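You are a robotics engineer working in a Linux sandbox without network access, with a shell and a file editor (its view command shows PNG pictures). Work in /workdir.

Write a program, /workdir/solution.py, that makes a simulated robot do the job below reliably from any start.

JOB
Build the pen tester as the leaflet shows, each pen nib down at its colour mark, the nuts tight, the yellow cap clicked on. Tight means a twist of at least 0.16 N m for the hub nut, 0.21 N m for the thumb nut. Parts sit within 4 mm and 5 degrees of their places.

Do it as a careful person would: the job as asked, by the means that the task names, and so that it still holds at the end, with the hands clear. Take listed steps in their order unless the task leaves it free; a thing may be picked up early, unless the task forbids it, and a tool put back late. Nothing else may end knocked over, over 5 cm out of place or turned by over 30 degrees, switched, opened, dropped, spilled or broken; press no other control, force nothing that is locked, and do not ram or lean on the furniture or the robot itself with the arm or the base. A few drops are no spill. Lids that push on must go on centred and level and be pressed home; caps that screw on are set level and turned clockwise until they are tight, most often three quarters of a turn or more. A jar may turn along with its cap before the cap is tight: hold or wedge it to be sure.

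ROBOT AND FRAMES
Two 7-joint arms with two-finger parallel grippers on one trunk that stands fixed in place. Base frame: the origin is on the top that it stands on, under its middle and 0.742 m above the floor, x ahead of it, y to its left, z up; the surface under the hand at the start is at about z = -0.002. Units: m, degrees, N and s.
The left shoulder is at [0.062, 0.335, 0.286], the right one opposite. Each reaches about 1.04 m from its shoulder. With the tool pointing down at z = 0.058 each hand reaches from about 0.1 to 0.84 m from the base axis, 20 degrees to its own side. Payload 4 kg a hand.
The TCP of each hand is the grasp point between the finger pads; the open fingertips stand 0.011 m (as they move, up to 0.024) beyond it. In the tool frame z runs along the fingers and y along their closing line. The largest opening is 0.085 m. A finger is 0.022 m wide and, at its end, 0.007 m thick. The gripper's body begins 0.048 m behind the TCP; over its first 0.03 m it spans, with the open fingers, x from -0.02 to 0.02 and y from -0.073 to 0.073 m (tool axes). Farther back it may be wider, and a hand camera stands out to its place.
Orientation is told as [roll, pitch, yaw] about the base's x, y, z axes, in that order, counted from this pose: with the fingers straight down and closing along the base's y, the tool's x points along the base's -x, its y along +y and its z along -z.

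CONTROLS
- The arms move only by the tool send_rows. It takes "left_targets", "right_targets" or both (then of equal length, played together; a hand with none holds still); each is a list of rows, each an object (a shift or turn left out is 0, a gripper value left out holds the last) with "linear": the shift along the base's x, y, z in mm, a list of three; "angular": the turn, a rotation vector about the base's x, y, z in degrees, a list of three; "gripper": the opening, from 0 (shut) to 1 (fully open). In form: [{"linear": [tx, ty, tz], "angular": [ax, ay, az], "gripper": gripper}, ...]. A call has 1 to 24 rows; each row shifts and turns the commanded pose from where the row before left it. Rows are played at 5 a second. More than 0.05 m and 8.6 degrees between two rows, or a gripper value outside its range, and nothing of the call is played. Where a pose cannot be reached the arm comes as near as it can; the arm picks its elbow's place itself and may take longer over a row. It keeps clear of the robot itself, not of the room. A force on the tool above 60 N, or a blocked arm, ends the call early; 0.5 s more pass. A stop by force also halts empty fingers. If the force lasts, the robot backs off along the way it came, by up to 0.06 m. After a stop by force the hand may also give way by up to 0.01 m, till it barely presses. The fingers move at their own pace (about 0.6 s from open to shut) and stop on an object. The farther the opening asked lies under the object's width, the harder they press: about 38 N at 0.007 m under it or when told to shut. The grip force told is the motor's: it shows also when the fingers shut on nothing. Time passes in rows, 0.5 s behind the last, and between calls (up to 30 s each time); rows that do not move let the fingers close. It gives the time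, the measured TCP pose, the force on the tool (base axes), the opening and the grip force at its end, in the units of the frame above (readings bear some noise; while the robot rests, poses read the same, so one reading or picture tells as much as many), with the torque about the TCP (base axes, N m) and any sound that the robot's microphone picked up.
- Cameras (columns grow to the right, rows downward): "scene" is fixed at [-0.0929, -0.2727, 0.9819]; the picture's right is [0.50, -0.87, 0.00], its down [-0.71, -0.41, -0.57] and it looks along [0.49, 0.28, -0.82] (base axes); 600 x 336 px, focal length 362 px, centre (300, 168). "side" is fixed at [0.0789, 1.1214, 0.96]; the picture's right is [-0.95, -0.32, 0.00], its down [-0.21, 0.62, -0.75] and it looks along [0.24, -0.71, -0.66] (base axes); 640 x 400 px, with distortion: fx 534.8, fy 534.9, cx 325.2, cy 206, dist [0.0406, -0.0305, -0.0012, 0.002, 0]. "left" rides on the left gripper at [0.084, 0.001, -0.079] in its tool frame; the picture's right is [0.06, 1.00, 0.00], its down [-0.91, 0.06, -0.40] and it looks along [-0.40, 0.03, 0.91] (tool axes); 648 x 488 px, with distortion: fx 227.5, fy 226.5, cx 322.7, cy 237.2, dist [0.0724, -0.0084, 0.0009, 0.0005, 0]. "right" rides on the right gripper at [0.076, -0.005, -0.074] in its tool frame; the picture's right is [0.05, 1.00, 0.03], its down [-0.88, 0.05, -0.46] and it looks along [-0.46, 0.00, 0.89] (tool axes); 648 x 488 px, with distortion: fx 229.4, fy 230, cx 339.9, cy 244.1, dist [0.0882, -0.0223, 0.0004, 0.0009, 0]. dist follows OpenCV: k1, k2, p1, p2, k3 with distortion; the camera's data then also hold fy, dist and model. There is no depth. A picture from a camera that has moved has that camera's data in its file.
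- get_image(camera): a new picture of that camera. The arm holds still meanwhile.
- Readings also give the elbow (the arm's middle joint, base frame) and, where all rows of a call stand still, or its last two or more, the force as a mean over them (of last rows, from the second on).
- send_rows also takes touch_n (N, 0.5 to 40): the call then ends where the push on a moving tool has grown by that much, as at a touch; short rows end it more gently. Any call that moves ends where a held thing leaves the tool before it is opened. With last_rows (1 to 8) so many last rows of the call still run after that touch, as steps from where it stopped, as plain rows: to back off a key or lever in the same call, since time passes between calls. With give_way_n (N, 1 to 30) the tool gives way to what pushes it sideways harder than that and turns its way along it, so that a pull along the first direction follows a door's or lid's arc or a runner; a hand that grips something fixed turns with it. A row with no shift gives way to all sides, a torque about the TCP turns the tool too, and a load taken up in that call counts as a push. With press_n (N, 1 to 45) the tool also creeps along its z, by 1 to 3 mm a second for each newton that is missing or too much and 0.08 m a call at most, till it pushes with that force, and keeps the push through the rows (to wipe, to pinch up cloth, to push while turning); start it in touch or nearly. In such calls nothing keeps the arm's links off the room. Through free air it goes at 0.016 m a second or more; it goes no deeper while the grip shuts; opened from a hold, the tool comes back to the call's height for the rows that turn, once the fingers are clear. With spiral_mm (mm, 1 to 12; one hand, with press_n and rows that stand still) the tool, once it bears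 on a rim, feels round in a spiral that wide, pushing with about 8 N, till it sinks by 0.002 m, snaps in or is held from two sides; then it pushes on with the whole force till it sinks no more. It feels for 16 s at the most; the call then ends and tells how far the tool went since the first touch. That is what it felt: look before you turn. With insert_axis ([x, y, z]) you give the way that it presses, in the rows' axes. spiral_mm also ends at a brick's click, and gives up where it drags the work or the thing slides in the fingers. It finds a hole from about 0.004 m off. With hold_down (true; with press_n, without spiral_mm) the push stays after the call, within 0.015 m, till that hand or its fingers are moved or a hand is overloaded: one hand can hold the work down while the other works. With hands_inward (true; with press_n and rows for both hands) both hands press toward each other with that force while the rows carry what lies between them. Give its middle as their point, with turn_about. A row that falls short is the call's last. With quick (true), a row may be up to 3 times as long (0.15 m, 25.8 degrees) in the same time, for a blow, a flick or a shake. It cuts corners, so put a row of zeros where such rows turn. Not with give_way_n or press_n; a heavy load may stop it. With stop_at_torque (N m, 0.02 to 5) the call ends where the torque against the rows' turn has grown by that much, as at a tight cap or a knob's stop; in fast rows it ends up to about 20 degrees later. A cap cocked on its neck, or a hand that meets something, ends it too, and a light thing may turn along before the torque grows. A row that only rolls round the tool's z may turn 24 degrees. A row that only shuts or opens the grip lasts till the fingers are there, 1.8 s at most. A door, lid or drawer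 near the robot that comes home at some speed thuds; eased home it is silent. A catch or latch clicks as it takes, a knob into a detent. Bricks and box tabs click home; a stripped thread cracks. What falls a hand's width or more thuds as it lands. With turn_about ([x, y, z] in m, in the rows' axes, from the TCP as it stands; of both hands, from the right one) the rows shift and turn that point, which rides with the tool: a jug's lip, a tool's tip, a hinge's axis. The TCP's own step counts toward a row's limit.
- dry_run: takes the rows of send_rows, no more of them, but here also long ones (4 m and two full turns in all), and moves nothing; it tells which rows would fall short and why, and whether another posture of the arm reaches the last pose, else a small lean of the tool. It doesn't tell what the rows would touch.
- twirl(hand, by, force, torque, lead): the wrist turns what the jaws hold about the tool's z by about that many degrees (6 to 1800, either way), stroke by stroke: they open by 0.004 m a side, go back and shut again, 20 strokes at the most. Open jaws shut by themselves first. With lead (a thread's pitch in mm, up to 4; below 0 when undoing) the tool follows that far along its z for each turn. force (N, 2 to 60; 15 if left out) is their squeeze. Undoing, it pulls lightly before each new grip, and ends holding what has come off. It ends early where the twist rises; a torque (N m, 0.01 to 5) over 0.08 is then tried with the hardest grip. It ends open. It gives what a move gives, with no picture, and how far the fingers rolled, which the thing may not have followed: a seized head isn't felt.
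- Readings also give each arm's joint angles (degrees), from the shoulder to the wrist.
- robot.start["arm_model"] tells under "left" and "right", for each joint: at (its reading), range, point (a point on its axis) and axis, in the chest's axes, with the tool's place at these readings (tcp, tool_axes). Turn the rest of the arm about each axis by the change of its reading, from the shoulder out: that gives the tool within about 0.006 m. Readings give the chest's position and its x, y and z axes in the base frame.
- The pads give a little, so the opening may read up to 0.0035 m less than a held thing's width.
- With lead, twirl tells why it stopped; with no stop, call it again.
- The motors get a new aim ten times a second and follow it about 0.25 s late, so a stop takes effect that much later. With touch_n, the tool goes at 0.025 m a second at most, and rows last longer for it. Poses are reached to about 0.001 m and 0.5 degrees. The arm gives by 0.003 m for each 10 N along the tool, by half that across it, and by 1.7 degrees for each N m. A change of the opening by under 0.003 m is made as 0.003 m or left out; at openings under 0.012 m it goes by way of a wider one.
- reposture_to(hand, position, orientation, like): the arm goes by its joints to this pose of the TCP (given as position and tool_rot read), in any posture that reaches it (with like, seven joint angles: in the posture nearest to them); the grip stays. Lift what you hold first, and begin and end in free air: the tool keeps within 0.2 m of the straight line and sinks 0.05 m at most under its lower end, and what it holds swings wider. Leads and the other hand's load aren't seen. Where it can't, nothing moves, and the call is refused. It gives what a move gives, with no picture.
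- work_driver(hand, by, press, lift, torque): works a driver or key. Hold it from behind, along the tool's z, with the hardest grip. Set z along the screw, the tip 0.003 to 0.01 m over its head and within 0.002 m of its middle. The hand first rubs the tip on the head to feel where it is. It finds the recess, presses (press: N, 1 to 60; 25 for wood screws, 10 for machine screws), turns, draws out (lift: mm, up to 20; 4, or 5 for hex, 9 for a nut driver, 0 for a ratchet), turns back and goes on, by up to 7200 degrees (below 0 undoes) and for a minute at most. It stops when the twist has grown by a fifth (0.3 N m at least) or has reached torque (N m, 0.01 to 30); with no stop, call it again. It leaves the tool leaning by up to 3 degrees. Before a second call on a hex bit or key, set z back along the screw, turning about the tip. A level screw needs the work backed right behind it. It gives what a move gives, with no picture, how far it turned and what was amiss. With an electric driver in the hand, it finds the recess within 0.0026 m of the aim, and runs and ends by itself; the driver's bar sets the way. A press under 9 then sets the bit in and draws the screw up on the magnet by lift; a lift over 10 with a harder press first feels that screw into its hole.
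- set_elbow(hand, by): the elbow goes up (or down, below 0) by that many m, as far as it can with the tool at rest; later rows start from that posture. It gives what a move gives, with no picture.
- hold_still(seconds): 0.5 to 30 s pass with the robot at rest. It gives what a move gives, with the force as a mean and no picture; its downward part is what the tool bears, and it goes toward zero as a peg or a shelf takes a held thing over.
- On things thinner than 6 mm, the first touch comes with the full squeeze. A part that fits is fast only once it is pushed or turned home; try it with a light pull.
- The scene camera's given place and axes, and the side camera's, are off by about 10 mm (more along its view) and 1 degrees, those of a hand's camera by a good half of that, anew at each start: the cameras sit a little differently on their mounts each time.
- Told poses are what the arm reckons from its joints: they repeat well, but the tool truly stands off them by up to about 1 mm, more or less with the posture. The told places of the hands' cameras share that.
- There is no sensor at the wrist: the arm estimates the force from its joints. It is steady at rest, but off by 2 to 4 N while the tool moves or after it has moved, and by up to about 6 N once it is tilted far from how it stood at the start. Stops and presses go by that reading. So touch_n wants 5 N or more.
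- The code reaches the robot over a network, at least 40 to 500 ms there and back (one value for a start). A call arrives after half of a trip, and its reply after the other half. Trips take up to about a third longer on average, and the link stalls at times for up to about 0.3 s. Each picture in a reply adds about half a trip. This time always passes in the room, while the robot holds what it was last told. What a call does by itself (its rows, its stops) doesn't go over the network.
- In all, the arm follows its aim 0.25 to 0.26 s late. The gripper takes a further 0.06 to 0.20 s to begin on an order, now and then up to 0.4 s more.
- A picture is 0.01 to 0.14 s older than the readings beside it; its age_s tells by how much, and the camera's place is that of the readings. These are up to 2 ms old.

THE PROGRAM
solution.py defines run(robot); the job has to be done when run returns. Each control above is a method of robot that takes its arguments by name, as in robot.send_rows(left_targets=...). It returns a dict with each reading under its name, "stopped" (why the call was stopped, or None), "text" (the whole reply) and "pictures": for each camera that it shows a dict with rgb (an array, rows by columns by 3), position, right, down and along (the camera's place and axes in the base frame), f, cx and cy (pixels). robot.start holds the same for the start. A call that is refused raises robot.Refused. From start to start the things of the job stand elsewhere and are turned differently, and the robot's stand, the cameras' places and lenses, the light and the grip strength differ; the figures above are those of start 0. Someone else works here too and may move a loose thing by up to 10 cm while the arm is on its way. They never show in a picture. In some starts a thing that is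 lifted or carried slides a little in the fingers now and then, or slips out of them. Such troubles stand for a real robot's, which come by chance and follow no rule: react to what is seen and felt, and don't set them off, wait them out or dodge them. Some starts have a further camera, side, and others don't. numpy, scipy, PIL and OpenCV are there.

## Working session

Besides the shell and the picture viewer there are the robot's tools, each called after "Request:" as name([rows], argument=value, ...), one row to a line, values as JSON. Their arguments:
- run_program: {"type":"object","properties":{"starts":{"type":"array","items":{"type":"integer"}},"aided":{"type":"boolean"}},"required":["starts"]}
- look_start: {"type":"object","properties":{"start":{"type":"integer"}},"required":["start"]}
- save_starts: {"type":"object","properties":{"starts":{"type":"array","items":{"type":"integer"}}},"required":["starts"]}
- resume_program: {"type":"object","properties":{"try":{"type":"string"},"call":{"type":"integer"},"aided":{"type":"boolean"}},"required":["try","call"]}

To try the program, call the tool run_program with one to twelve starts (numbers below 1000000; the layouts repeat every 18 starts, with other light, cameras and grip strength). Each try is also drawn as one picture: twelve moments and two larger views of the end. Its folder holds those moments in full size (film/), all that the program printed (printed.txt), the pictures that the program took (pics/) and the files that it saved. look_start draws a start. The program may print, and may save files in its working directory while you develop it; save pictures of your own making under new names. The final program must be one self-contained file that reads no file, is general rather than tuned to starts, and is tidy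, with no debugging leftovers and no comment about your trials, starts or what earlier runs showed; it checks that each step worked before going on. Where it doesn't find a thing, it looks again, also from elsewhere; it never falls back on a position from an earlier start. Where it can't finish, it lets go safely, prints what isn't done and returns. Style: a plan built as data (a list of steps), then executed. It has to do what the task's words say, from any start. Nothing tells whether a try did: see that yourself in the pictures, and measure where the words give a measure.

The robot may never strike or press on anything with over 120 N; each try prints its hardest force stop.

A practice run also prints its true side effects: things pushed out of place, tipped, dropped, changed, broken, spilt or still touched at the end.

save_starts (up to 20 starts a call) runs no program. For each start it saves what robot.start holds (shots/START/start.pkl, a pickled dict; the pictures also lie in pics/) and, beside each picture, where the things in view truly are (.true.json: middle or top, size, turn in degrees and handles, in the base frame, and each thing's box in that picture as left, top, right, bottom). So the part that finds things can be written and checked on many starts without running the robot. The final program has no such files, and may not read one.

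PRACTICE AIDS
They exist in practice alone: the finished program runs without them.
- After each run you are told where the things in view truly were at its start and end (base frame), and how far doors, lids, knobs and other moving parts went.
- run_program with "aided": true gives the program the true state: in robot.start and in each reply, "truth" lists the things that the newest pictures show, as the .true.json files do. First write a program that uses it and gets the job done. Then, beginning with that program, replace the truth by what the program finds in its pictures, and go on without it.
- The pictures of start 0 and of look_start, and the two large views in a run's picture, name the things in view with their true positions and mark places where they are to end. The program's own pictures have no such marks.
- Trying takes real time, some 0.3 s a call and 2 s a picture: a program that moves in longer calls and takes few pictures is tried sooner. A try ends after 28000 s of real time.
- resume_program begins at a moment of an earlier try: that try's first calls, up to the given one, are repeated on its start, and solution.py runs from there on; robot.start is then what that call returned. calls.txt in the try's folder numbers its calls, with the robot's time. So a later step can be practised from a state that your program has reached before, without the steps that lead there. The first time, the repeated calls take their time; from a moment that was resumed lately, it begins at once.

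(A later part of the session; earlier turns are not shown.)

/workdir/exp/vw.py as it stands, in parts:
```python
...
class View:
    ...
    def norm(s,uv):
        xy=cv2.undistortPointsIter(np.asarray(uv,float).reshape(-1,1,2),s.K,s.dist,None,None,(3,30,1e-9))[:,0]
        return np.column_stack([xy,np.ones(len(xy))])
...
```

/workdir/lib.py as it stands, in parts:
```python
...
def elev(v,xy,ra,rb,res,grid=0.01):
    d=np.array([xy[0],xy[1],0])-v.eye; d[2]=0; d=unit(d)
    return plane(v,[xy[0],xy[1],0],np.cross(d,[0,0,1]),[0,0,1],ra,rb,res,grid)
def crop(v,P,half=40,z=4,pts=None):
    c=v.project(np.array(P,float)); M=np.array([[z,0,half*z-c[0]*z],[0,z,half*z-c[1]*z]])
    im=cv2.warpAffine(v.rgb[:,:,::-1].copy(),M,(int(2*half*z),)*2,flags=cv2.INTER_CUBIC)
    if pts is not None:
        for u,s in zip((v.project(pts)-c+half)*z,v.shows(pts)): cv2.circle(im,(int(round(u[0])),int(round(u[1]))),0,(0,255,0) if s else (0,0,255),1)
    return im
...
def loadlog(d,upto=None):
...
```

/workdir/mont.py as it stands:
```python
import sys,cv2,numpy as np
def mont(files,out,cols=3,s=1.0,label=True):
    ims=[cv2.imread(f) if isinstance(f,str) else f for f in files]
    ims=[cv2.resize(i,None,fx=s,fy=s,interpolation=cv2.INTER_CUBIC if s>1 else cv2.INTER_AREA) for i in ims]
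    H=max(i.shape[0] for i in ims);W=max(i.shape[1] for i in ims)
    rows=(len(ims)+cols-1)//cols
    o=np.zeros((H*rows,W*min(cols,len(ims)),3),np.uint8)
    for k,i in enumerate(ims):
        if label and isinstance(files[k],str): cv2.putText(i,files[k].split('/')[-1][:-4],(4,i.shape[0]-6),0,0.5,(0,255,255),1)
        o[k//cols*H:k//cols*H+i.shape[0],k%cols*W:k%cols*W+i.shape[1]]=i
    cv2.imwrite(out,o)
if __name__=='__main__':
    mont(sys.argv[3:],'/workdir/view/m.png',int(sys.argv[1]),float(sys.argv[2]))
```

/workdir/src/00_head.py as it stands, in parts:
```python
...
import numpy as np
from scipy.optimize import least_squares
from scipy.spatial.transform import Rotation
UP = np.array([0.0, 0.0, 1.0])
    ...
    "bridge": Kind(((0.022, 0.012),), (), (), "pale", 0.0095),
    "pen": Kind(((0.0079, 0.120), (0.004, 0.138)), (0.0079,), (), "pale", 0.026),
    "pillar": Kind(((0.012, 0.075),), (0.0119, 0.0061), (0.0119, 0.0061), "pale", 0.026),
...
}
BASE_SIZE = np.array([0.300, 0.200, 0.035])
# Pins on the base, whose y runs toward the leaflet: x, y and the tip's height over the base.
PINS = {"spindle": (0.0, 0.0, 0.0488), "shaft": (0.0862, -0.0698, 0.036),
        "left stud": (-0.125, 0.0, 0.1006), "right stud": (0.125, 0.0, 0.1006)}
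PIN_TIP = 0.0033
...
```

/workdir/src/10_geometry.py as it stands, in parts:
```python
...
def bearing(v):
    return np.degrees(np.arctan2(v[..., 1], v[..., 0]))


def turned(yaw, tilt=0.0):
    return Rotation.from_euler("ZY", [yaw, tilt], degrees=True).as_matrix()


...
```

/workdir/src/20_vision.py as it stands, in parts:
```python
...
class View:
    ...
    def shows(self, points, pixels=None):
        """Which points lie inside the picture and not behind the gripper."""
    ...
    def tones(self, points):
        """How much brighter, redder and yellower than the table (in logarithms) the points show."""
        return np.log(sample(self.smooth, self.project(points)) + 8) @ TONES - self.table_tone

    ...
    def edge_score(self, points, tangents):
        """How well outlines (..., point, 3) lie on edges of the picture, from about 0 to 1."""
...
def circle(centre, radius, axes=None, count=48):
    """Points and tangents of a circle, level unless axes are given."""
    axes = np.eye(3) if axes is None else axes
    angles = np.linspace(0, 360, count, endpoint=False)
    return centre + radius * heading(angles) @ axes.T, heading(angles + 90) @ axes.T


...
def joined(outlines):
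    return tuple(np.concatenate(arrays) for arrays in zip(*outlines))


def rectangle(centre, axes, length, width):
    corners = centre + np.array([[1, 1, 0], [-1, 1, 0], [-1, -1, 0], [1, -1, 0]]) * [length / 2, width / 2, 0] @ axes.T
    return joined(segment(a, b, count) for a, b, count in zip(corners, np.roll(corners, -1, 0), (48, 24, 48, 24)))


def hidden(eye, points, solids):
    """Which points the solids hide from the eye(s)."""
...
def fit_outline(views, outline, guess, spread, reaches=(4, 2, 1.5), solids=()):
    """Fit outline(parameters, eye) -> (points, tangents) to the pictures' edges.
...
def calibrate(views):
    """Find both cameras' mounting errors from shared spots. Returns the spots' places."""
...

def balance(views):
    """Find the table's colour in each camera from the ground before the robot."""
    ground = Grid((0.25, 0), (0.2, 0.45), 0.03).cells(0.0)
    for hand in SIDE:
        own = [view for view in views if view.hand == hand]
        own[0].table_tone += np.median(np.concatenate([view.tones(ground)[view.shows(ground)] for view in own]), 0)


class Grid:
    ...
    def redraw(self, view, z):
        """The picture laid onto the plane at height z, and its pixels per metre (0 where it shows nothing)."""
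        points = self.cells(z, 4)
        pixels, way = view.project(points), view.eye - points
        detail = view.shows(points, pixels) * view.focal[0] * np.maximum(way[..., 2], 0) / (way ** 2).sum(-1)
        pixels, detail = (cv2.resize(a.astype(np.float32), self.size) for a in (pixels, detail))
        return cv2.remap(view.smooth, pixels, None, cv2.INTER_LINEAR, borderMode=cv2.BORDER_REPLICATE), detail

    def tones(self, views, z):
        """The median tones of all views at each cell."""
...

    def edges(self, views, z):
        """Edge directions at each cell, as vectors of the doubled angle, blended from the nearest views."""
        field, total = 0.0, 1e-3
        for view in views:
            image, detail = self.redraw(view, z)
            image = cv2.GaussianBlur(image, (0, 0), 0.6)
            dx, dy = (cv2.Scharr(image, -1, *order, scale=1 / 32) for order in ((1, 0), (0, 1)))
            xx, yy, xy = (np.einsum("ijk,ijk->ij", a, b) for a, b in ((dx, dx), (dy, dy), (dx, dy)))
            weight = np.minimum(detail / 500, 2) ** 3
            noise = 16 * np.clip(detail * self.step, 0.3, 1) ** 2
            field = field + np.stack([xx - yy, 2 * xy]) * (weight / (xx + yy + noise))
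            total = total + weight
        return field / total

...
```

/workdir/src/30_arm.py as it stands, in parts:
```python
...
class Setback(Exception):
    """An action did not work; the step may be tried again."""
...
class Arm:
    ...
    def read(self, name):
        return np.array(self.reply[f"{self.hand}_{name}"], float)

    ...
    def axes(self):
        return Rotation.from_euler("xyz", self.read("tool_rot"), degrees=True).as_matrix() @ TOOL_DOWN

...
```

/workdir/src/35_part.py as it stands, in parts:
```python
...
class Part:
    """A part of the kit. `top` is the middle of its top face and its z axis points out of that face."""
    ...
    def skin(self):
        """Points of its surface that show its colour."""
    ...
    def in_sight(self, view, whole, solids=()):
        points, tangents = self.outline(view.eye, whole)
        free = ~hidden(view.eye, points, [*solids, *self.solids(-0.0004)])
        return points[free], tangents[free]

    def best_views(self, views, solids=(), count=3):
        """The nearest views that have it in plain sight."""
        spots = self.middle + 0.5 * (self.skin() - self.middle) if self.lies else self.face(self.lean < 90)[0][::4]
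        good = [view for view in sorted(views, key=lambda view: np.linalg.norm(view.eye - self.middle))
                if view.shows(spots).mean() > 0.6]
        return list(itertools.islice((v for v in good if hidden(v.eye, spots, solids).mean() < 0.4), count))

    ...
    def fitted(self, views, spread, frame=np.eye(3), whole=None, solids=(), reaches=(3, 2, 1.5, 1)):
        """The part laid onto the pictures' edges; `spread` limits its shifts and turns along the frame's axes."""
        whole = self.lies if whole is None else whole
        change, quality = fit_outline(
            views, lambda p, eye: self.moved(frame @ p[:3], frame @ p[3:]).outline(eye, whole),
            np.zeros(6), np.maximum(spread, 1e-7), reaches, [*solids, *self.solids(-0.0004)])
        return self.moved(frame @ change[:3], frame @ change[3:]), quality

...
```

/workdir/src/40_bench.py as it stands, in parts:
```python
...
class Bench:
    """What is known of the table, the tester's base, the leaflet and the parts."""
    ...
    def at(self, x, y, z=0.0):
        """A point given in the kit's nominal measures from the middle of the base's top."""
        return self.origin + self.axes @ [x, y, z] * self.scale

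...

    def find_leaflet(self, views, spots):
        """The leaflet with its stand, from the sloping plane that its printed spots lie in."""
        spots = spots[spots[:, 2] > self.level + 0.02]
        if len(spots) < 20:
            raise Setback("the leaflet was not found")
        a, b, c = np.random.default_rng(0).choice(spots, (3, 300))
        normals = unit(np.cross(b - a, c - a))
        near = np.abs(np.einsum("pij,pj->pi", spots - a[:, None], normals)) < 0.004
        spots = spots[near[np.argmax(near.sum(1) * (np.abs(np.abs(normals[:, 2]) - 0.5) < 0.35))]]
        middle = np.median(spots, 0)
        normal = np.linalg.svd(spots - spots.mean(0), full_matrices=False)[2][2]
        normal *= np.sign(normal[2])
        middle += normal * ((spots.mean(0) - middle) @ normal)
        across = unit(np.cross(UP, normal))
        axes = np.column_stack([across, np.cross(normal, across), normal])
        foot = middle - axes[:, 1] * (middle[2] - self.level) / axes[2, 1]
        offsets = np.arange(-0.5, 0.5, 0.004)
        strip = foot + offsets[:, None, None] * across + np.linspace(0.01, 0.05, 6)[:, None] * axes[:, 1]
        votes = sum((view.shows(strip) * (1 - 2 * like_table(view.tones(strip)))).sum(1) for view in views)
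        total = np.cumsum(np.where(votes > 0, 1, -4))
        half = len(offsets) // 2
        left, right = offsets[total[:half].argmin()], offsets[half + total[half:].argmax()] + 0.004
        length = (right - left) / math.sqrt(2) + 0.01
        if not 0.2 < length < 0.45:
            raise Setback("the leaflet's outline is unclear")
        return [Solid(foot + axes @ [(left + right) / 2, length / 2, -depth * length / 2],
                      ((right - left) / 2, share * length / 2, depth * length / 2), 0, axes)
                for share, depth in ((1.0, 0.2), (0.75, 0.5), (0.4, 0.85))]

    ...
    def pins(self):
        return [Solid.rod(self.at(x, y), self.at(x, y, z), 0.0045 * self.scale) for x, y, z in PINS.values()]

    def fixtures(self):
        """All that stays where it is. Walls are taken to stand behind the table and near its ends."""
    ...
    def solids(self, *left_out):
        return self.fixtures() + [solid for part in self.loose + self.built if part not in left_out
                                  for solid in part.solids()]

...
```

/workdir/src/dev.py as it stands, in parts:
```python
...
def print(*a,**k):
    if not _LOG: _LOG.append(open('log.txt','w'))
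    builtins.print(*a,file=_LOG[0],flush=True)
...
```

View /workdir/view/m.png

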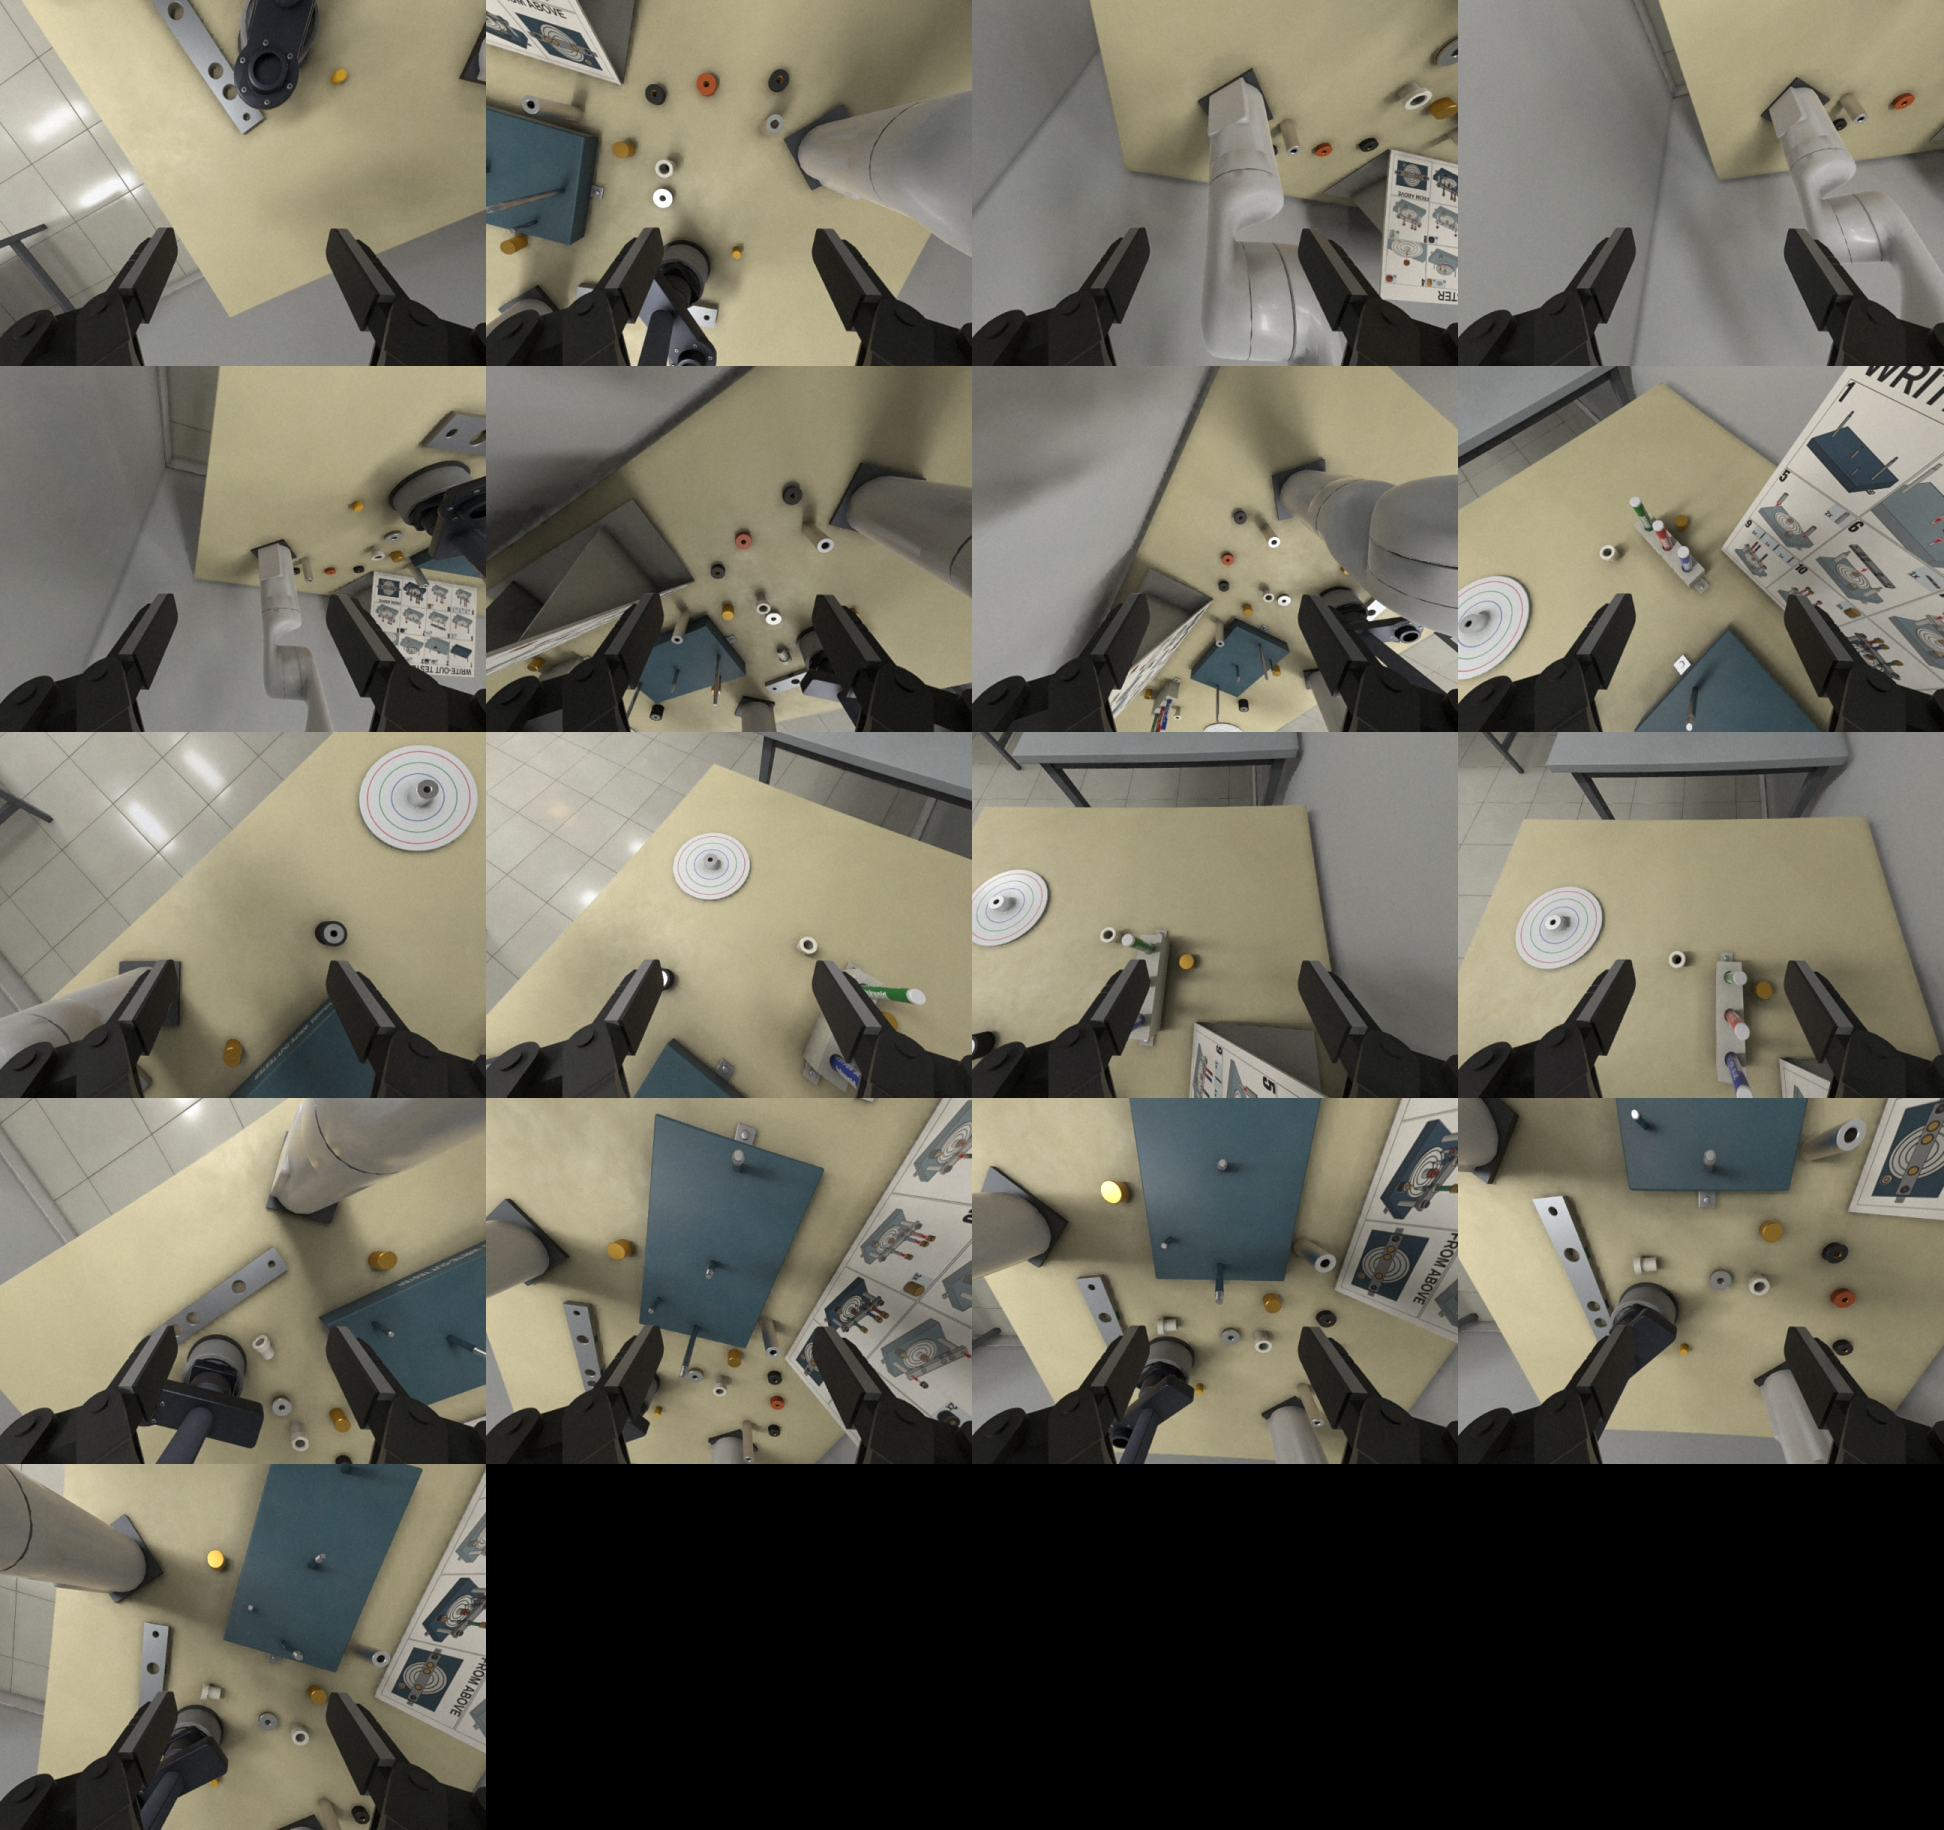

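```bash
cd /workdir && cat >> lib.py <<'E'
TRUE={0:(.274,-.002),1:(.281,-.003),2:(.308,-.002),3:(.308,-.004),4:(.279,-.003),5:(.296,0.),6:(.274,-.004),7:(.298,-.001),8:(.292,-.005),9:(.3,-.003),10:(.268,-.003),11:(.305,-.005),12:(.27,-.002),13:(.272,-.006),14:(.271,-.003),15:(.266,-.004),16:(.281,-.007),17:(.304,-.009)}
def things(V):
    T={}
    for v in V:
        for t in v.truth or []: T[(t['name'],tuple(np.round(t['centre'],2)))]=t
    return list(T.values())
E
cat > t.py <<'E'
from lib import *
ims=[]
for s in (18,20,34,27,35,33):
    d=f'012_start{s}'; V=loadlog(d); B=Bench(V[:14]); calibrate(V)
    W=V[-4:]
    def tips(p,eye=None):
        A=turned(p[3]); return joined(circle(p[:3]+A@np.array(q)*p[4],PIN_TIP*p[4],count=24) for q in PINS.values())
    rect=lambda p,eye: rectangle(p[:3], turned(p[3]), *BASE_SIZE[:2] * p[4])
    g=np.array([*B.origin,bearing(B.axes[:,0]),B.scale])
    g1,q1=fit_outline(V[14:],rect,g,[.002,.002,.003,.5,.01],(3,2,1.5))
    g2,q2=fit_outline(W,tips,g1,[.002,.002,.003,.5,.01],(3,2,1.5,1))
    print(s,'true',round(TRUE[s%18][0]/.286,4),TRUE[s%18][1],[t['foot_top_z'] for t in things(V) if t['name']=='pillar'][:1])
    for p,q in ((g,0),(g1,q1),(g2,q2)): print('   ',p,round(p[2]-.035*p[4],4),round(q,2))
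    for q in PINS.values():
        P=g2[:3]+turned(g2[3])@np.array(q)*g2[4]
        for v in sorted([v for v in W if v.shows(P)],key=lambda v:np.linalg.norm(v.eye-P))[:2]: ims.append(crop(v,P,16,6,tips(g2)[0]))
mont(ims,'view/m.png',8)
E
python3 t.py
```

```text
18 true 0.958 -0.002 [[-0.002, 0.07]]
    [   0.3621    0.1523    0.0303 -103.9218    0.9537] -0.0031 0
    [   0.3622    0.1524    0.0311 -103.9235    0.9527] -0.0022 0.56
    [   0.3619    0.1523    0.0311 -103.8002    0.9607] -0.0025 0.68
20 true 1.0769 -0.002 [[-0.002, 0.079]]
    [  0.3308   0.3114   0.0361 -94.5673   1.0671] -0.0013 0
    [  0.3307   0.3117   0.0336 -94.4631   1.0739] -0.0039 0.65
    [  0.3309   0.312    0.0346 -94.54     1.0787] -0.0031 0.64
34 true 0.9825 -0.007 [[-0.007, 0.067]]
    [   0.3204    0.1633    0.025  -136.8755    0.9792] -0.0092 0
    [   0.3217    0.1626    0.0255 -136.7782    0.9759] -0.0087 0.68
    [   0.3219    0.1628    0.0255 -136.747     0.9817] -0.0089 0.68
27 true 1.049 -0.003 [[-0.003, 0.075]]
    [   0.4556    0.224     0.0324 -135.8611    1.0407] -0.004 0
    [   0.4553    0.2237    0.0323 -135.8065    1.0435] -0.0043 0.61
    [   0.4554    0.2235    0.0329 -135.9877    1.0493] -0.0039 0.55
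35 true 1.0629 -0.009 [[-0.009, 0.071]]
    [  0.3724  -0.2552   0.0257 -77.5546   1.0636] -0.0116 0
    [  0.3721  -0.2547   0.0266 -77.5198   1.0618] -0.0106 0.71
    [  0.3723  -0.2548   0.0279 -77.5876   1.065 ] -0.0094 0.62
33 true 0.9301 -0.004 [[-0.004, 0.066]]
    [  0.2909  -0.2147   0.0282 -98.3098   0.9244] -0.0042 0
    [  0.2908  -0.2146   0.0281 -98.2727   0.9231] -0.0042 0.66
    [  0.291   -0.2148   0.0283 -98.4493   0.927 ] -0.0042 0.52
```

View /workdir/view/m.png

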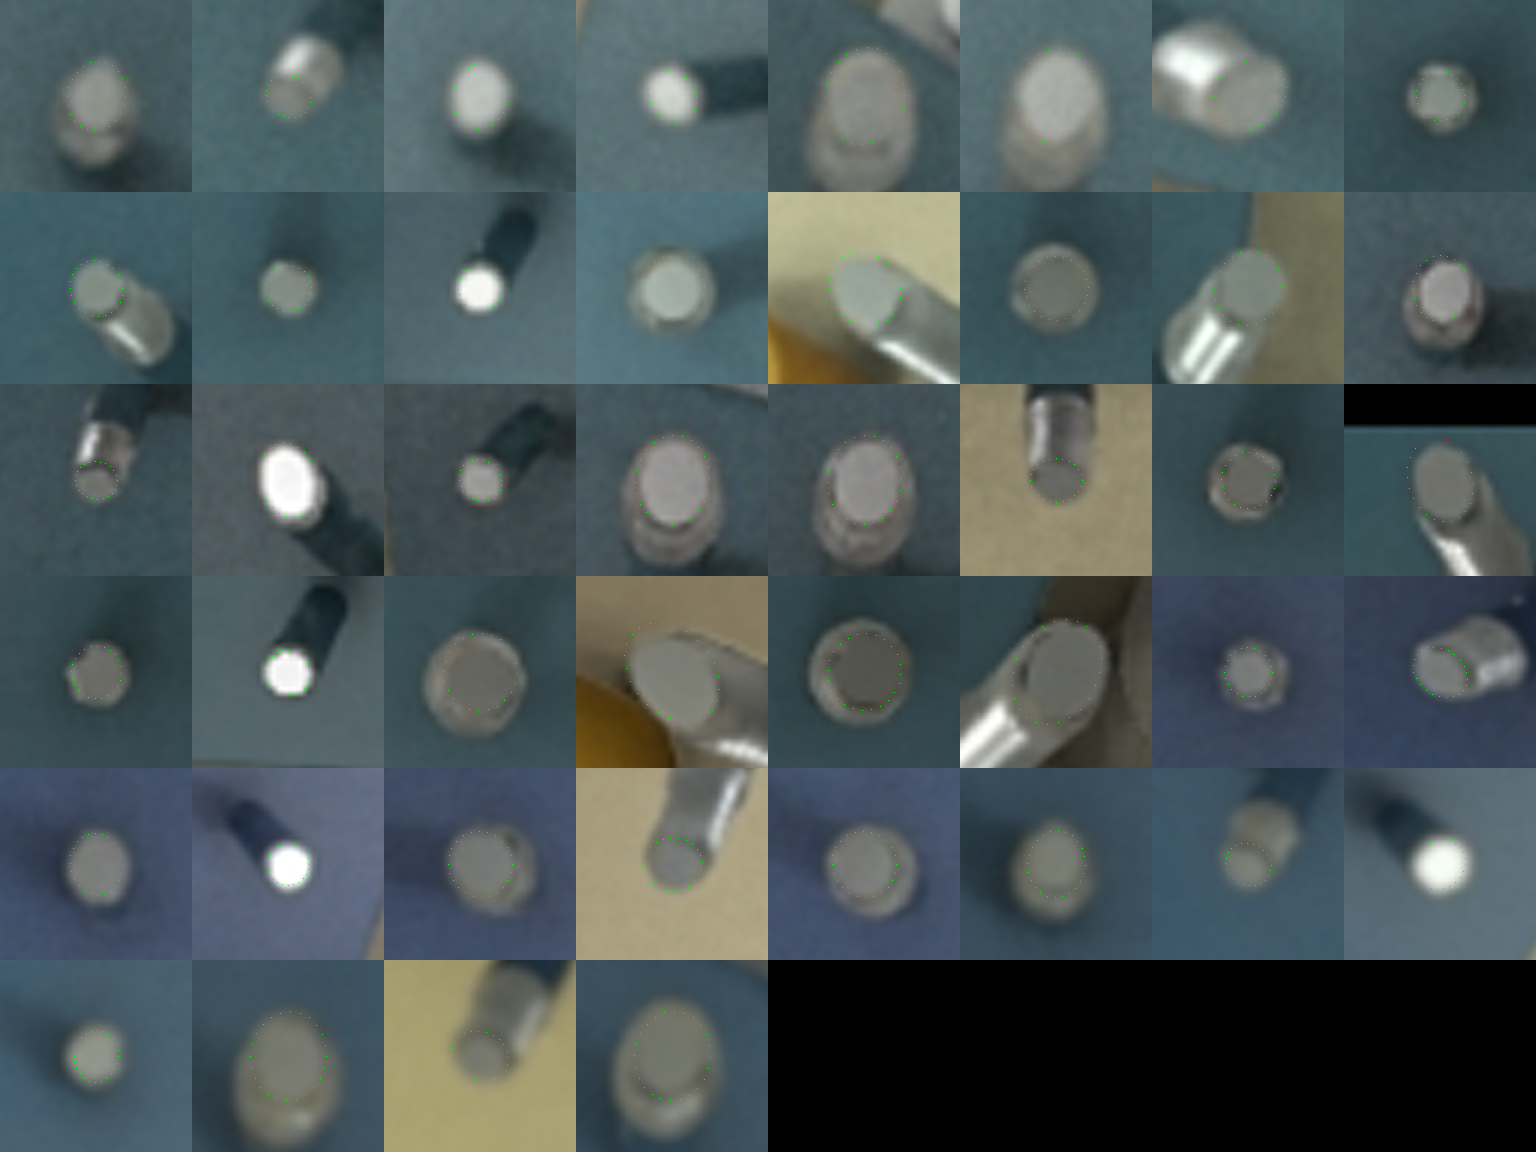

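```bash
cd /workdir && python3 - <<'E'
s=open('src/20_vision.py').read()
i=s.index('    def edges(self, views, z):')
s=s[:i]+'''    def edges(self, view, z):
        """The spectrum of the edge directions on the plane at height z, taken as complex doubled angles."""
        image, detail = self.redraw(view, z)
        image = cv2.GaussianBlur(image, (0, 0), 0.6)
        dx, dy = (cv2.Scharr(image, -1, *order, scale=1 / 32) for order in ((1, 0), (0, 1)))
        xx, yy, xy = (np.einsum("ijk,ijk->ij", a, b) for a, b in ((dx, dx), (dy, dy), (dx, dy)))
        return fft.fft2((xx - yy + 2j * xy) * (detail > 50) / (xx + yy + 30))

    def matches(self, edges, points, tangents):
        """How well an outline about the origin fits the edge directions when moved to each cell."""
        columns, rows = ((points @ self.axes)[:, :2] / self.step).round().astype(int).T
        doubled = -((tangents @ self.axes)[:, :2] @ [1, 1j]) ** 2
        kernel = np.zeros(edges.shape, np.complex64)
        np.add.at(kernel, (rows, columns), doubled / np.abs(doubled).sum())
        return fft.ifft2(edges * fft.fft2(kernel).conj()).real
'''
s=s.replace("\n\n\n\n\ndef balance","\n\n\ndef balance")
open('src/20_vision.py','w').write(s)
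s=open('src/00_head.py').read()
s=s.replace("from scipy.optimize","from scipy import fft\nfrom scipy.optimize").replace("[0.300, 0.200, 0.035]","[0.2987, 0.1987, 0.0342]")
open('src/00_head.py','w').write(s)
s=open('src/40_bench.py').read()
s=s.replace('''    def find_leaflet(''','''    def measure_base(self, views):
        """Take the base's exact place and size from close pictures of its pins."""
        def rim(p, eye):
            return rectangle(p[:3], turned(p[3]), *BASE_SIZE[:2] * p[4])

        def tips(p, eye):
            return joined(circle(p[:3] + turned(p[3]) @ pin * p[4], PIN_TIP * p[4], count=24) for pin in PINS.values())

        found = [*self.origin, bearing(self.axes[:, 0]), self.scale]
        for outline in (rim, tips):
            found, quality = fit_outline(views, outline, found, [0.002, 0.002, 0.003, 0.5, 0.01], (4, 3, 2, 1.5, 1))
        if quality < 0.25:
            raise Setback("the pins on the base were not found")
        self.origin, self.axes, self.scale = found[:3], turned(found[3]), found[4]

    def find_leaflet(''')
open('src/40_bench.py','w').write(s)
E
cat >> lib.py <<'E'
def scene(s,run='012'):
    import os
    f=f'/workdir/cache/{run}_{s}.pkl'; V=loadlog(f'{run}_start{s}')
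    if not os.path.exists(f):
        B=Bench(V[:14]); calibrate(V); B.measure_base(V[-4:])
        pickle.dump((B,{v.hand:(v.fix,v.table_tone) for v in V}),open(f,'wb'))
    B,c=pickle.load(open(f,'rb'))
    for v in V: v.fix[:],v.table_tone[:]=c[v.hand]
    return V,B
NAME={'drive wheel':'wheel','thrust bearing':'bearing','test plate':'plate','pillar':'pillar','pen bridge':'bridge','guide bush':'bush','test pen':'pen','pen weight':'weight','shaft cap':'cap'}
E
cat > t.py <<'E'
from lib import *
ims=[]; C={}
for s in (18,20,34,27,35,33):
    V,B=scene(s); print(s,B.scale,TRUE[s%18][0]/.286,B.level,TRUE[s%18][1],sorted(set(t['name'] for t in things(V))-set(NAME)))
    for t in things(V):
        k=NAME.get(t['name'])
        if not k or t['tilt']>5: continue
        p=Part(k,B.scale,t['centre'],turned(t['yaw'])); p.top[2]=B.level+(p.height if k!='pen' else .1428*B.scale)
        W=p.best_views(V,B.fixtures()); p2,q=p.fitted(W,[.002,.002,.002,0,0,.02*(k=='bridge')])
        sc=[v.edge_score(*p2.in_sight(v,False)) for v in W]; sw=[v.edge_score(*p2.in_sight(v,True)) for v in W]
        T=[]
        for v in W:
            sk=p2.skin(); sk=sk[v.shows(sk)&~hidden(v.eye,sk,p2.solids(-.0004))]
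            if len(sk): T.append(np.median(v.tones(sk),0))
        C.setdefault(k,[]).append((s,(p2.top-p.top)*1000,q,np.mean(sc),np.mean(sw),np.round(T,2).ravel()))
for k,L in C.items():
    print(k,'dz',np.mean([l[1][2] for l in L]).round(2),np.std([l[1] for l in L],0).round(2))
    for l in L[::(len(L)//6 if k!='pen' else 1)]: print('   ',l[0],l[1].round(1),np.round(l[2:5],2),l[5])
E
python3 t.py
```

```text
18 0.9608730504932651 0.9580419580419582 -0.001765560145482483 -0.002 []Traceback (most recent call last):
  File "/workdir/t.py", line 10, in <module>
    sc=[v.edge_score(*p2.in_sight(v,False)) for v in W]; sw=[v.edge_score(*p2.in_sight(v,True)) for v in W]
                                                                           ~~~~~~~~~~~^^^^^^^^
  File "/workdir/src/35_part.py", line 102, in in_sight
    points, tangents = self.outline(view.eye, whole)
    ^^^^^^^^^^^^^^^^
ValueError: not enough values to unpack (expected 2, got 0)
```

```bash
cd /workdir && sed -i 's/(0.0079,), (), "pale", 0.026/(0.0079,), (0.001,), "pale", 0.026/' src/00_head.py && python3 t.py
```

```text
18 0.9608730504932651 0.9580419580419582 -0.001765560145482483 -0.002 []
20 1.0790242197510973 1.076923076923077 -0.0023137615127903077 -0.002 []
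34 0.9823229038697071 0.9825174825174827 -0.008344658247481748 -0.007 []
27 1.0498850441626923 1.048951048951049 -0.0030633512341667057 -0.003 []
35 1.0652363876495352 1.062937062937063 -0.008565524439543525 -0.009 []
33 0.9294171944371304 0.9300699300699302 -0.003918034261432668 -0.004 []
wheel dz 0.22 [0.92 0.55 0.88]
    18 [ 1.4 -0.2 -0.6] [0.92 0.8  0.72] [-0.97 -0.04 -0.11 -1.01 -0.04 -0.15 -0.55 -0.05 -0.13]
    20 [ 0.4 -0.   0.3] [0.98 0.79 0.76] [-0.92 -0.02 -0.07 -1.07 -0.02 -0.15 -1.14 -0.02 -0.12]
    34 [-1.6  1.3  2. ] [0.71 0.57 0.59] [-1.07 -0.01 -0.08 -1.07 -0.   -0.09 -0.71 -0.01 -0.06]
    27 [ 0.3 -0.4 -0.7] [0.92 0.63 0.66] [-0.74 -0.03 -0.12 -0.79 -0.02 -0.06 -0.52 -0.02 -0.03]
    35 [-0.2 -0.1  0. ] [0.98 0.8  0.7 ] [-1.25 -0.04 -0.18 -1.17 -0.04 -0.21 -1.27 -0.05 -0.19]
    33 [-0.4 -0.1  0.3] [0.81 0.82 0.76] [-0.77 -0.03 -0.19 -0.91 -0.03 -0.12 -0.92 -0.03 -0.14]
bearing dz -0.43 [0.48 0.42 0.59]
    18 [ 0.8 -0.2  0.1] [0.72 0.64 0.56] [ 0.02 -0.05 -0.14 -0.12 -0.03 -0.06  0.32 -0.07 -0.17]
    20 [ 0.2  0.1 -0.1] [0.71 0.63 0.53] [-0.2  -0.03 -0.08  0.2  -0.04 -0.13 -0.34 -0.   -0.02]
    34 [-0.3  0.  -0.5] [0.75 0.6  0.53] [-0.27 -0.01 -0.09  0.31 -0.03 -0.15 -0.24 -0.01 -0.04]
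    27 [ 0.4  0.5 -0.7] [0.61 0.4  0.37] [-0.25 -0.04 -0.09 -0.31 -0.01 -0.02 -0.26 -0.02 -0.04]
    35 [-0.3 -0.8 -1.5] [0.65 0.5  0.47] [-0.35 -0.04 -0.11 -0.33 -0.02 -0.05 -0.44 -0.02 -0.05]
    33 [-0.6  0.4  0.2] [0.52 0.53 0.47] [-0.48 -0.03 -0.14 -0.53 -0.03 -0.1  -0.29 -0.04 -0.16]
plate dz -1.24 [0.89 0.59 0.58]
    18 [ 1.8  0.  -1.5] [0.73 0.61 0.61] [ 0.19 -0.11 -0.27  0.16 -0.11 -0.26  0.14 -0.11 -0.25]
    20 [-0.7  0.7 -1.6] [0.89 0.71 0.71] [ 0.3  -0.07 -0.21  0.26 -0.08 -0.21  0.27 -0.08 -0.21]
    34 [-0.6  1.3 -1.3] [0.85 0.66 0.66] [ 0.24 -0.05 -0.2   0.1  -0.05 -0.21  0.21 -0.05 -0.21]
    27 [-0.7  0.1 -1.6] [0.82 0.7  0.7 ] [ 0.3  -0.09 -0.22  0.34 -0.1  -0.22  0.36 -0.09 -0.23]
    35 [ 0.1 -0.  -1.5] [0.85 0.68 0.68] [ 0.1  -0.07 -0.25  0.14 -0.09 -0.25  0.12 -0.08 -0.24]
    33 [-0.5 -0.5  0. ] [0.76 0.65 0.65] [ 0.01 -0.08 -0.28  0.08 -0.08 -0.28  0.15 -0.08 -0.28]
pillar dz -0.48 [0.34 0.42 0.67]
    18 [0.1 0.1 0.4] [0.66 0.63 0.48] [-0.35 -0.05 -0.01 -0.29 -0.04 -0.02 -0.32 -0.05 -0.01]
    20 [-0.1 -0.5  0.6] [0.61 0.51 0.37] [-0.2   0.01  0.01 -0.09  0.01  0.01 -0.17  0.   -0.  ]
    34 [-0.3  0.5 -0.3] [0.66 0.56 0.42] [-0.05  0.03  0.02 -0.26  0.03  0.05 -0.13  0.03  0.03]
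    27 [ 0.5 -0.3 -0.8] [0.51 0.43 0.31] [-0.12  0.01  0.05 -0.24  0.01  0.05 -0.14  0.01  0.05]
    35 [ 0.  -0.1 -1.4] [0.66 0.58 0.45] [-0.24  0.01  0.04 -0.07  0.01  0.04 -0.16  0.01  0.05]
    33 [ 0.3  0.6 -0.6] [0.59 0.62 0.37] [-0.39 -0.01 -0.04 -0.4  -0.01 -0.06 -0.2  -0.01 -0.07]
bridge dz -0.2 [0.61 0.23 0.48]
    18 [ 1.3 -0.4 -0.2] [0.8  0.65 0.65] [-0.05 -0.11 -0.26  0.04 -0.11 -0.26  0.43 -0.11 -0.29]
    20 [-0.4  0.3 -0.2] [0.74 0.58 0.58] [-0.15 -0.08 -0.24 -0.23 -0.08 -0.24 -0.25 -0.09 -0.24]
    34 [-0.5  0.1  0.3] [0.78 0.59 0.59] [-0.12 -0.05 -0.23  0.18 -0.06 -0.24  0.24 -0.06 -0.24]
    27 [ 0.   0.2 -0.4] [0.81 0.64 0.64] [-0.16 -0.1  -0.25  0.21 -0.1  -0.26  0.28 -0.1  -0.25]
    35 [ 0.   0.2 -1.1] [0.8  0.65 0.65] [-0.23 -0.09 -0.26  0.55 -0.09 -0.28 -0.05 -0.08 -0.27]
    33 [0.3 0.2 0.3] [0.72 0.67 0.67] [-0.16 -0.09 -0.31 -0.02 -0.09 -0.31  0.17 -0.09 -0.32]
bush dz -0.27 [0.36 0.45 0.55]
    18 [0.5 0.4 0.4] [0.8  0.71 0.59] [ 0.25 -0.05 -0.08  0.23 -0.05 -0.1   0.31 -0.04 -0.09]
    18 [0.6 0.2 0.3] [0.66 0.64 0.47] [ 0.1  -0.05 -0.08  0.06 -0.04 -0.08  0.27 -0.04 -0.09]
    20 [ 0.2  0.5 -0.8] [0.86 0.74 0.6 ] [ 0.17 -0.03 -0.08  0.09 -0.02 -0.07  0.06 -0.01 -0.05]
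    34 [-0.   0.8 -0.8] [0.86 0.75 0.62] [ 0.23 -0.01 -0.08  0.33 -0.01 -0.09  0.24 -0.   -0.07]
    27 [ 0.2  0.2 -0.6] [0.7  0.61 0.49] [ 0.03 -0.05 -0.09  0.06 -0.06 -0.11  0.08 -0.05 -0.11]
    27 [-0.5 -0.2 -0.3] [0.81 0.65 0.45] [ 0.38 -0.04 -0.09  0.27 -0.03 -0.07  0.3  -0.03 -0.07]
    35 [ 0.2 -0.2 -0.6] [0.75 0.67 0.52] [-0.11 -0.03 -0.09 -0.16 -0.02 -0.08 -0.14 -0.03 -0.08]
    33 [-0.1 -0.5  0.7] [0.7  0.67 0.56] [-0.1  -0.04 -0.12 -0.05 -0.03 -0.11  0.   -0.04 -0.12]
    33 [-0.5  0.3 -1.1] [0.78 0.73 0.69] [ 0.24 -0.03 -0.13  0.16 -0.03 -0.12  0.12 -0.03 -0.12]
pen dz -1.13 [1.05 0.57 0.61]
    18 [ 0.6 -0.2 -0.9] [0.55 0.49 0.26] [-0.07  0.09 -0.05 -0.05  0.21  0.07 -0.09  0.22  0.06]
    18 [ 0.7 -0.6 -0.7] [0.52 0.51 0.28] [-0.04 -0.09 -0.3  -0.02 -0.09 -0.35 -0.09 -0.08 -0.36]
    18 [ 0.9 -0.  -0.6] [0.4  0.48 0.27] [-0.17 -0.16 -0.06  0.03 -0.18 -0.06 -0.07 -0.16 -0.04]
    20 [-2.   0.3 -2. ] [0.57 0.61 0.38] [-0.02  0.1  -0.05 -0.21  0.15  0.02]
    20 [ 1.6  0.3 -1.8] [0.72 0.59 0.35] [-0.04 -0.06 -0.22 -0.17 -0.04 -0.22 -0.13 -0.07 -0.34]
    20 [-2.3  0.  -1.3] [0.63 0.59 0.37] [-0.03 -0.11 -0.04  0.   -0.09 -0.05 -0.27 -0.12 -0.02]
    34 [ 0.2 -1.  -1.2] [0.79 0.65 0.4 ] [-0.18  0.21 -0.   -0.07  0.18 -0.02 -0.18  0.29  0.09]
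    34 [ 0.2 -1.1 -0.3] [0.72 0.65 0.33] [-0.07 -0.03 -0.26 -0.07 -0.06 -0.3  -0.14 -0.05 -0.33]
    34 [ 0.5 -1.1 -1.1] [0.74 0.63 0.31] [-0.02 -0.09 -0.09 -0.33 -0.06 -0.05 -0.04 -0.1  -0.05]
    27 [ 0.4 -0.9 -0.9] [0.8  0.6  0.34] [-0.04  0.23  0.02  0.01  0.24  0.02]
    27 [ 0.3 -0.9 -1.1] [0.66 0.45 0.32] [-0.05 -0.09 -0.39 -0.04 -0.09 -0.35 -0.08 -0.07 -0.34]
    27 [-0.7 -1.9 -0.4] [0.81 0.59 0.36] [-0.02 -0.14  0.02 -0.04 -0.17 -0.  ]
    35 [ 1.3 -0.  -2. ] [0.79 0.69 0.34] [-0.04  0.15 -0.06 -0.18  0.26  0.01 -0.26  0.28  0.03]
    35 [ 0.9 -0.4 -1.7] [0.66 0.54 0.38] [-0.23 -0.06 -0.3  -0.29 -0.05 -0.29 -0.15 -0.06 -0.33]
    35 [ 1.8  0.1 -2.4] [0.76 0.69 0.33] [-0.12 -0.15 -0.11 -0.21 -0.18 -0.12 -0.01 -0.11 -0.13]
    33 [ 1.  -0.4 -0.4] [0.71 0.53 0.34] [-0.18  0.16 -0.02 -0.26  0.17  0.04 -0.18  0.18 -0.06]
    33 [ 0.6 -0.1 -1. ] [0.75 0.62 0.39] [-0.16 -0.04 -0.29 -0.26 -0.05 -0.36 -0.23 -0.03 -0.25]
    33 [ 0.2 -0.1 -0.6] [0.71 0.64 0.33] [-0.16 -0.19 -0.12 -0.23 -0.15 -0.09 -0.24 -0.12 -0.14]
weight dz -0.08 [0.5  0.31 0.65]
    18 [-0.4 -0.3 -2.2] [0.6  0.44 0.42] [-0.26  0.09  0.61 -0.61  0.14  0.81 -0.7   0.13  0.55]
    20 [ 0.4 -0.7  0.2] [0.88 0.72 0.51] [-0.26  0.11  0.35 -0.31  0.07  0.23 -0.4   0.17  0.48]
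    34 [-0.7 -0.1  0.5] [0.67 0.45 0.45] [-0.45  0.16  0.42 -0.56  0.18  0.49 -0.36  0.17  0.48]
    27 [ 0.5 -0.5 -0.3] [0.68 0.52 0.46] [-0.33  0.1   0.45 -0.5   0.17  0.82 -0.61  0.17  0.68]
    35 [ 0.4 -0.  -0.3] [0.75 0.57 0.55] [-0.38  0.11  0.6  -0.53  0.16  0.66 -0.54  0.17  0.66]
    33 [ 0.1 -0.1  0.3] [0.52 0.44 0.5 ] [-0.43  0.08  0.37 -0.58  0.09  0.4  -0.62  0.1   0.44]
cap dz 0.03 [0.35 0.34 0.8 ]
    18 [ 0.4 -0.1  0.3] [0.74 0.53 0.51] [-0.34  0.1   0.45 -0.17  0.1   0.68 -0.05  0.08  0.4 ]
    20 [-0.3  0.1  1.1] [0.7  0.5  0.52] [-0.48  0.16  0.6  -0.4   0.17  0.68 -0.4   0.16  0.55]
    34 [-0.2  0.7  0.2] [0.82 0.5  0.5 ] [-0.39  0.17  0.62 -0.38  0.15  0.44 -0.52  0.14  0.44]
    27 [ 0.1  0.3 -0.7] [0.72 0.53 0.51] [-0.18  0.16  0.59 -0.03  0.14  0.51 -0.31  0.19  0.74]
    35 [-0.6  0.1 -1.3] [0.77 0.5  0.46] [-0.43  0.12  0.39 -0.51  0.11  0.33 -0.3   0.15  0.51]
    33 [-0.5 -0.4  0.6] [0.75 0.53 0.47] [-0.58  0.12  0.44 -0.66  0.14  0.55 -0.47  0.12  0.49]
```

```bash
cd /workdir && cat > t.py <<'E'
from lib import *
ims=[]
for s in (18,34,27,35):
    V,B=scene(s)
    for t in things(V):
        if t['name']!='test pen': continue
        P=np.array(t['centre']); 
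        W=[v for v in V if v.shows(np.array([P+UP*.07,P-UP*.07])).all()]
        v=max(W,key=lambda v:np.linalg.norm((v.eye-P)[:2])/np.linalg.norm(v.eye-P)**2)
        ims.append(elev(v,P,(-.02,.02),(-.015,.16),.0003))
mont(ims,'view/m.png',12)
V=loadlog('010_start3'); print(len(V),[v.n for v in V])
E
python3 t.py; grep -n "=====\|hover\|gripped" runs/010_start3/log.txt | head -50
```

```text
34 [9, 12, 15, 28, 31, 34, 37, 40, 42, 46, 51, 54, 60, 65, 68, 71, 75, 80, 83, 87, 91, 94, 97, 100, 104, 107, 110, 113, 117, 125, 131, 137, 143, 149]
1:===== thumb nut call 0
16:gripped tool [ 0.3067  0.3324 -0.4519] [-1.7923 -0.8416 -0.0061] 0.32
21:hover tool [-1.6428  0.1119  0.8504] [-0.3062  2.9306  0.0074] 0.36
42:===== bush call 31
51:gripped tool [-0.1188 -0.2109  0.0447] [ 0.2094  0.2989 -0.0012] 0.42
56:hover tool [ 0.1397 -0.1266  0.0474] [ 0.2328  0.511  -0.0014] 0.43
91:===== bush call 46
102:gripped tool [ 0.2202 -0.0671 -0.5991] [0.3257 0.0322 0.0009] 0.62
112:===== bush call 60
123:gripped tool [ 0.2303  0.0659 -0.3866] [0.8037 0.7291 0.0056] 0.38
128:hover tool [-2.3066 -0.918   1.0188] [ 0.8125  2.6198 -0.0079] 0.29
136:===== pen call 75
147:gripped tool [-1.0225  0.1166 -0.4289] [ 0.1779 -0.2457 -0.0015] 0.64
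153:hover tool [0.3727 0.0375 0.4971] [-0.0067 -0.141  -0.0001] 0.33
161:===== pen call 91
170:gripped tool [-1.2516  0.6234 -0.7427] [ 0.0385 -0.1739 -0.0008] 0.39
175:hover tool [-0.4427 -0.2267 -0.1841] [ 0.1882  0.0402 -0.0001] 0.21
183:===== pen call 104
192:gripped tool [-0.8692  0.1993  0.0065] [ 0.7247 -0.256  -0.0001] 0.62
197:hover tool [-0.7511 -0.4295 -0.4392] [-0.1208 -0.1054  0.0003] 0.43
205:===== weight call 117
217:===== weight call 125
227:===== weight call 131
237:===== weight call 137
247:===== weight call 143
257:===== weight call 149
```

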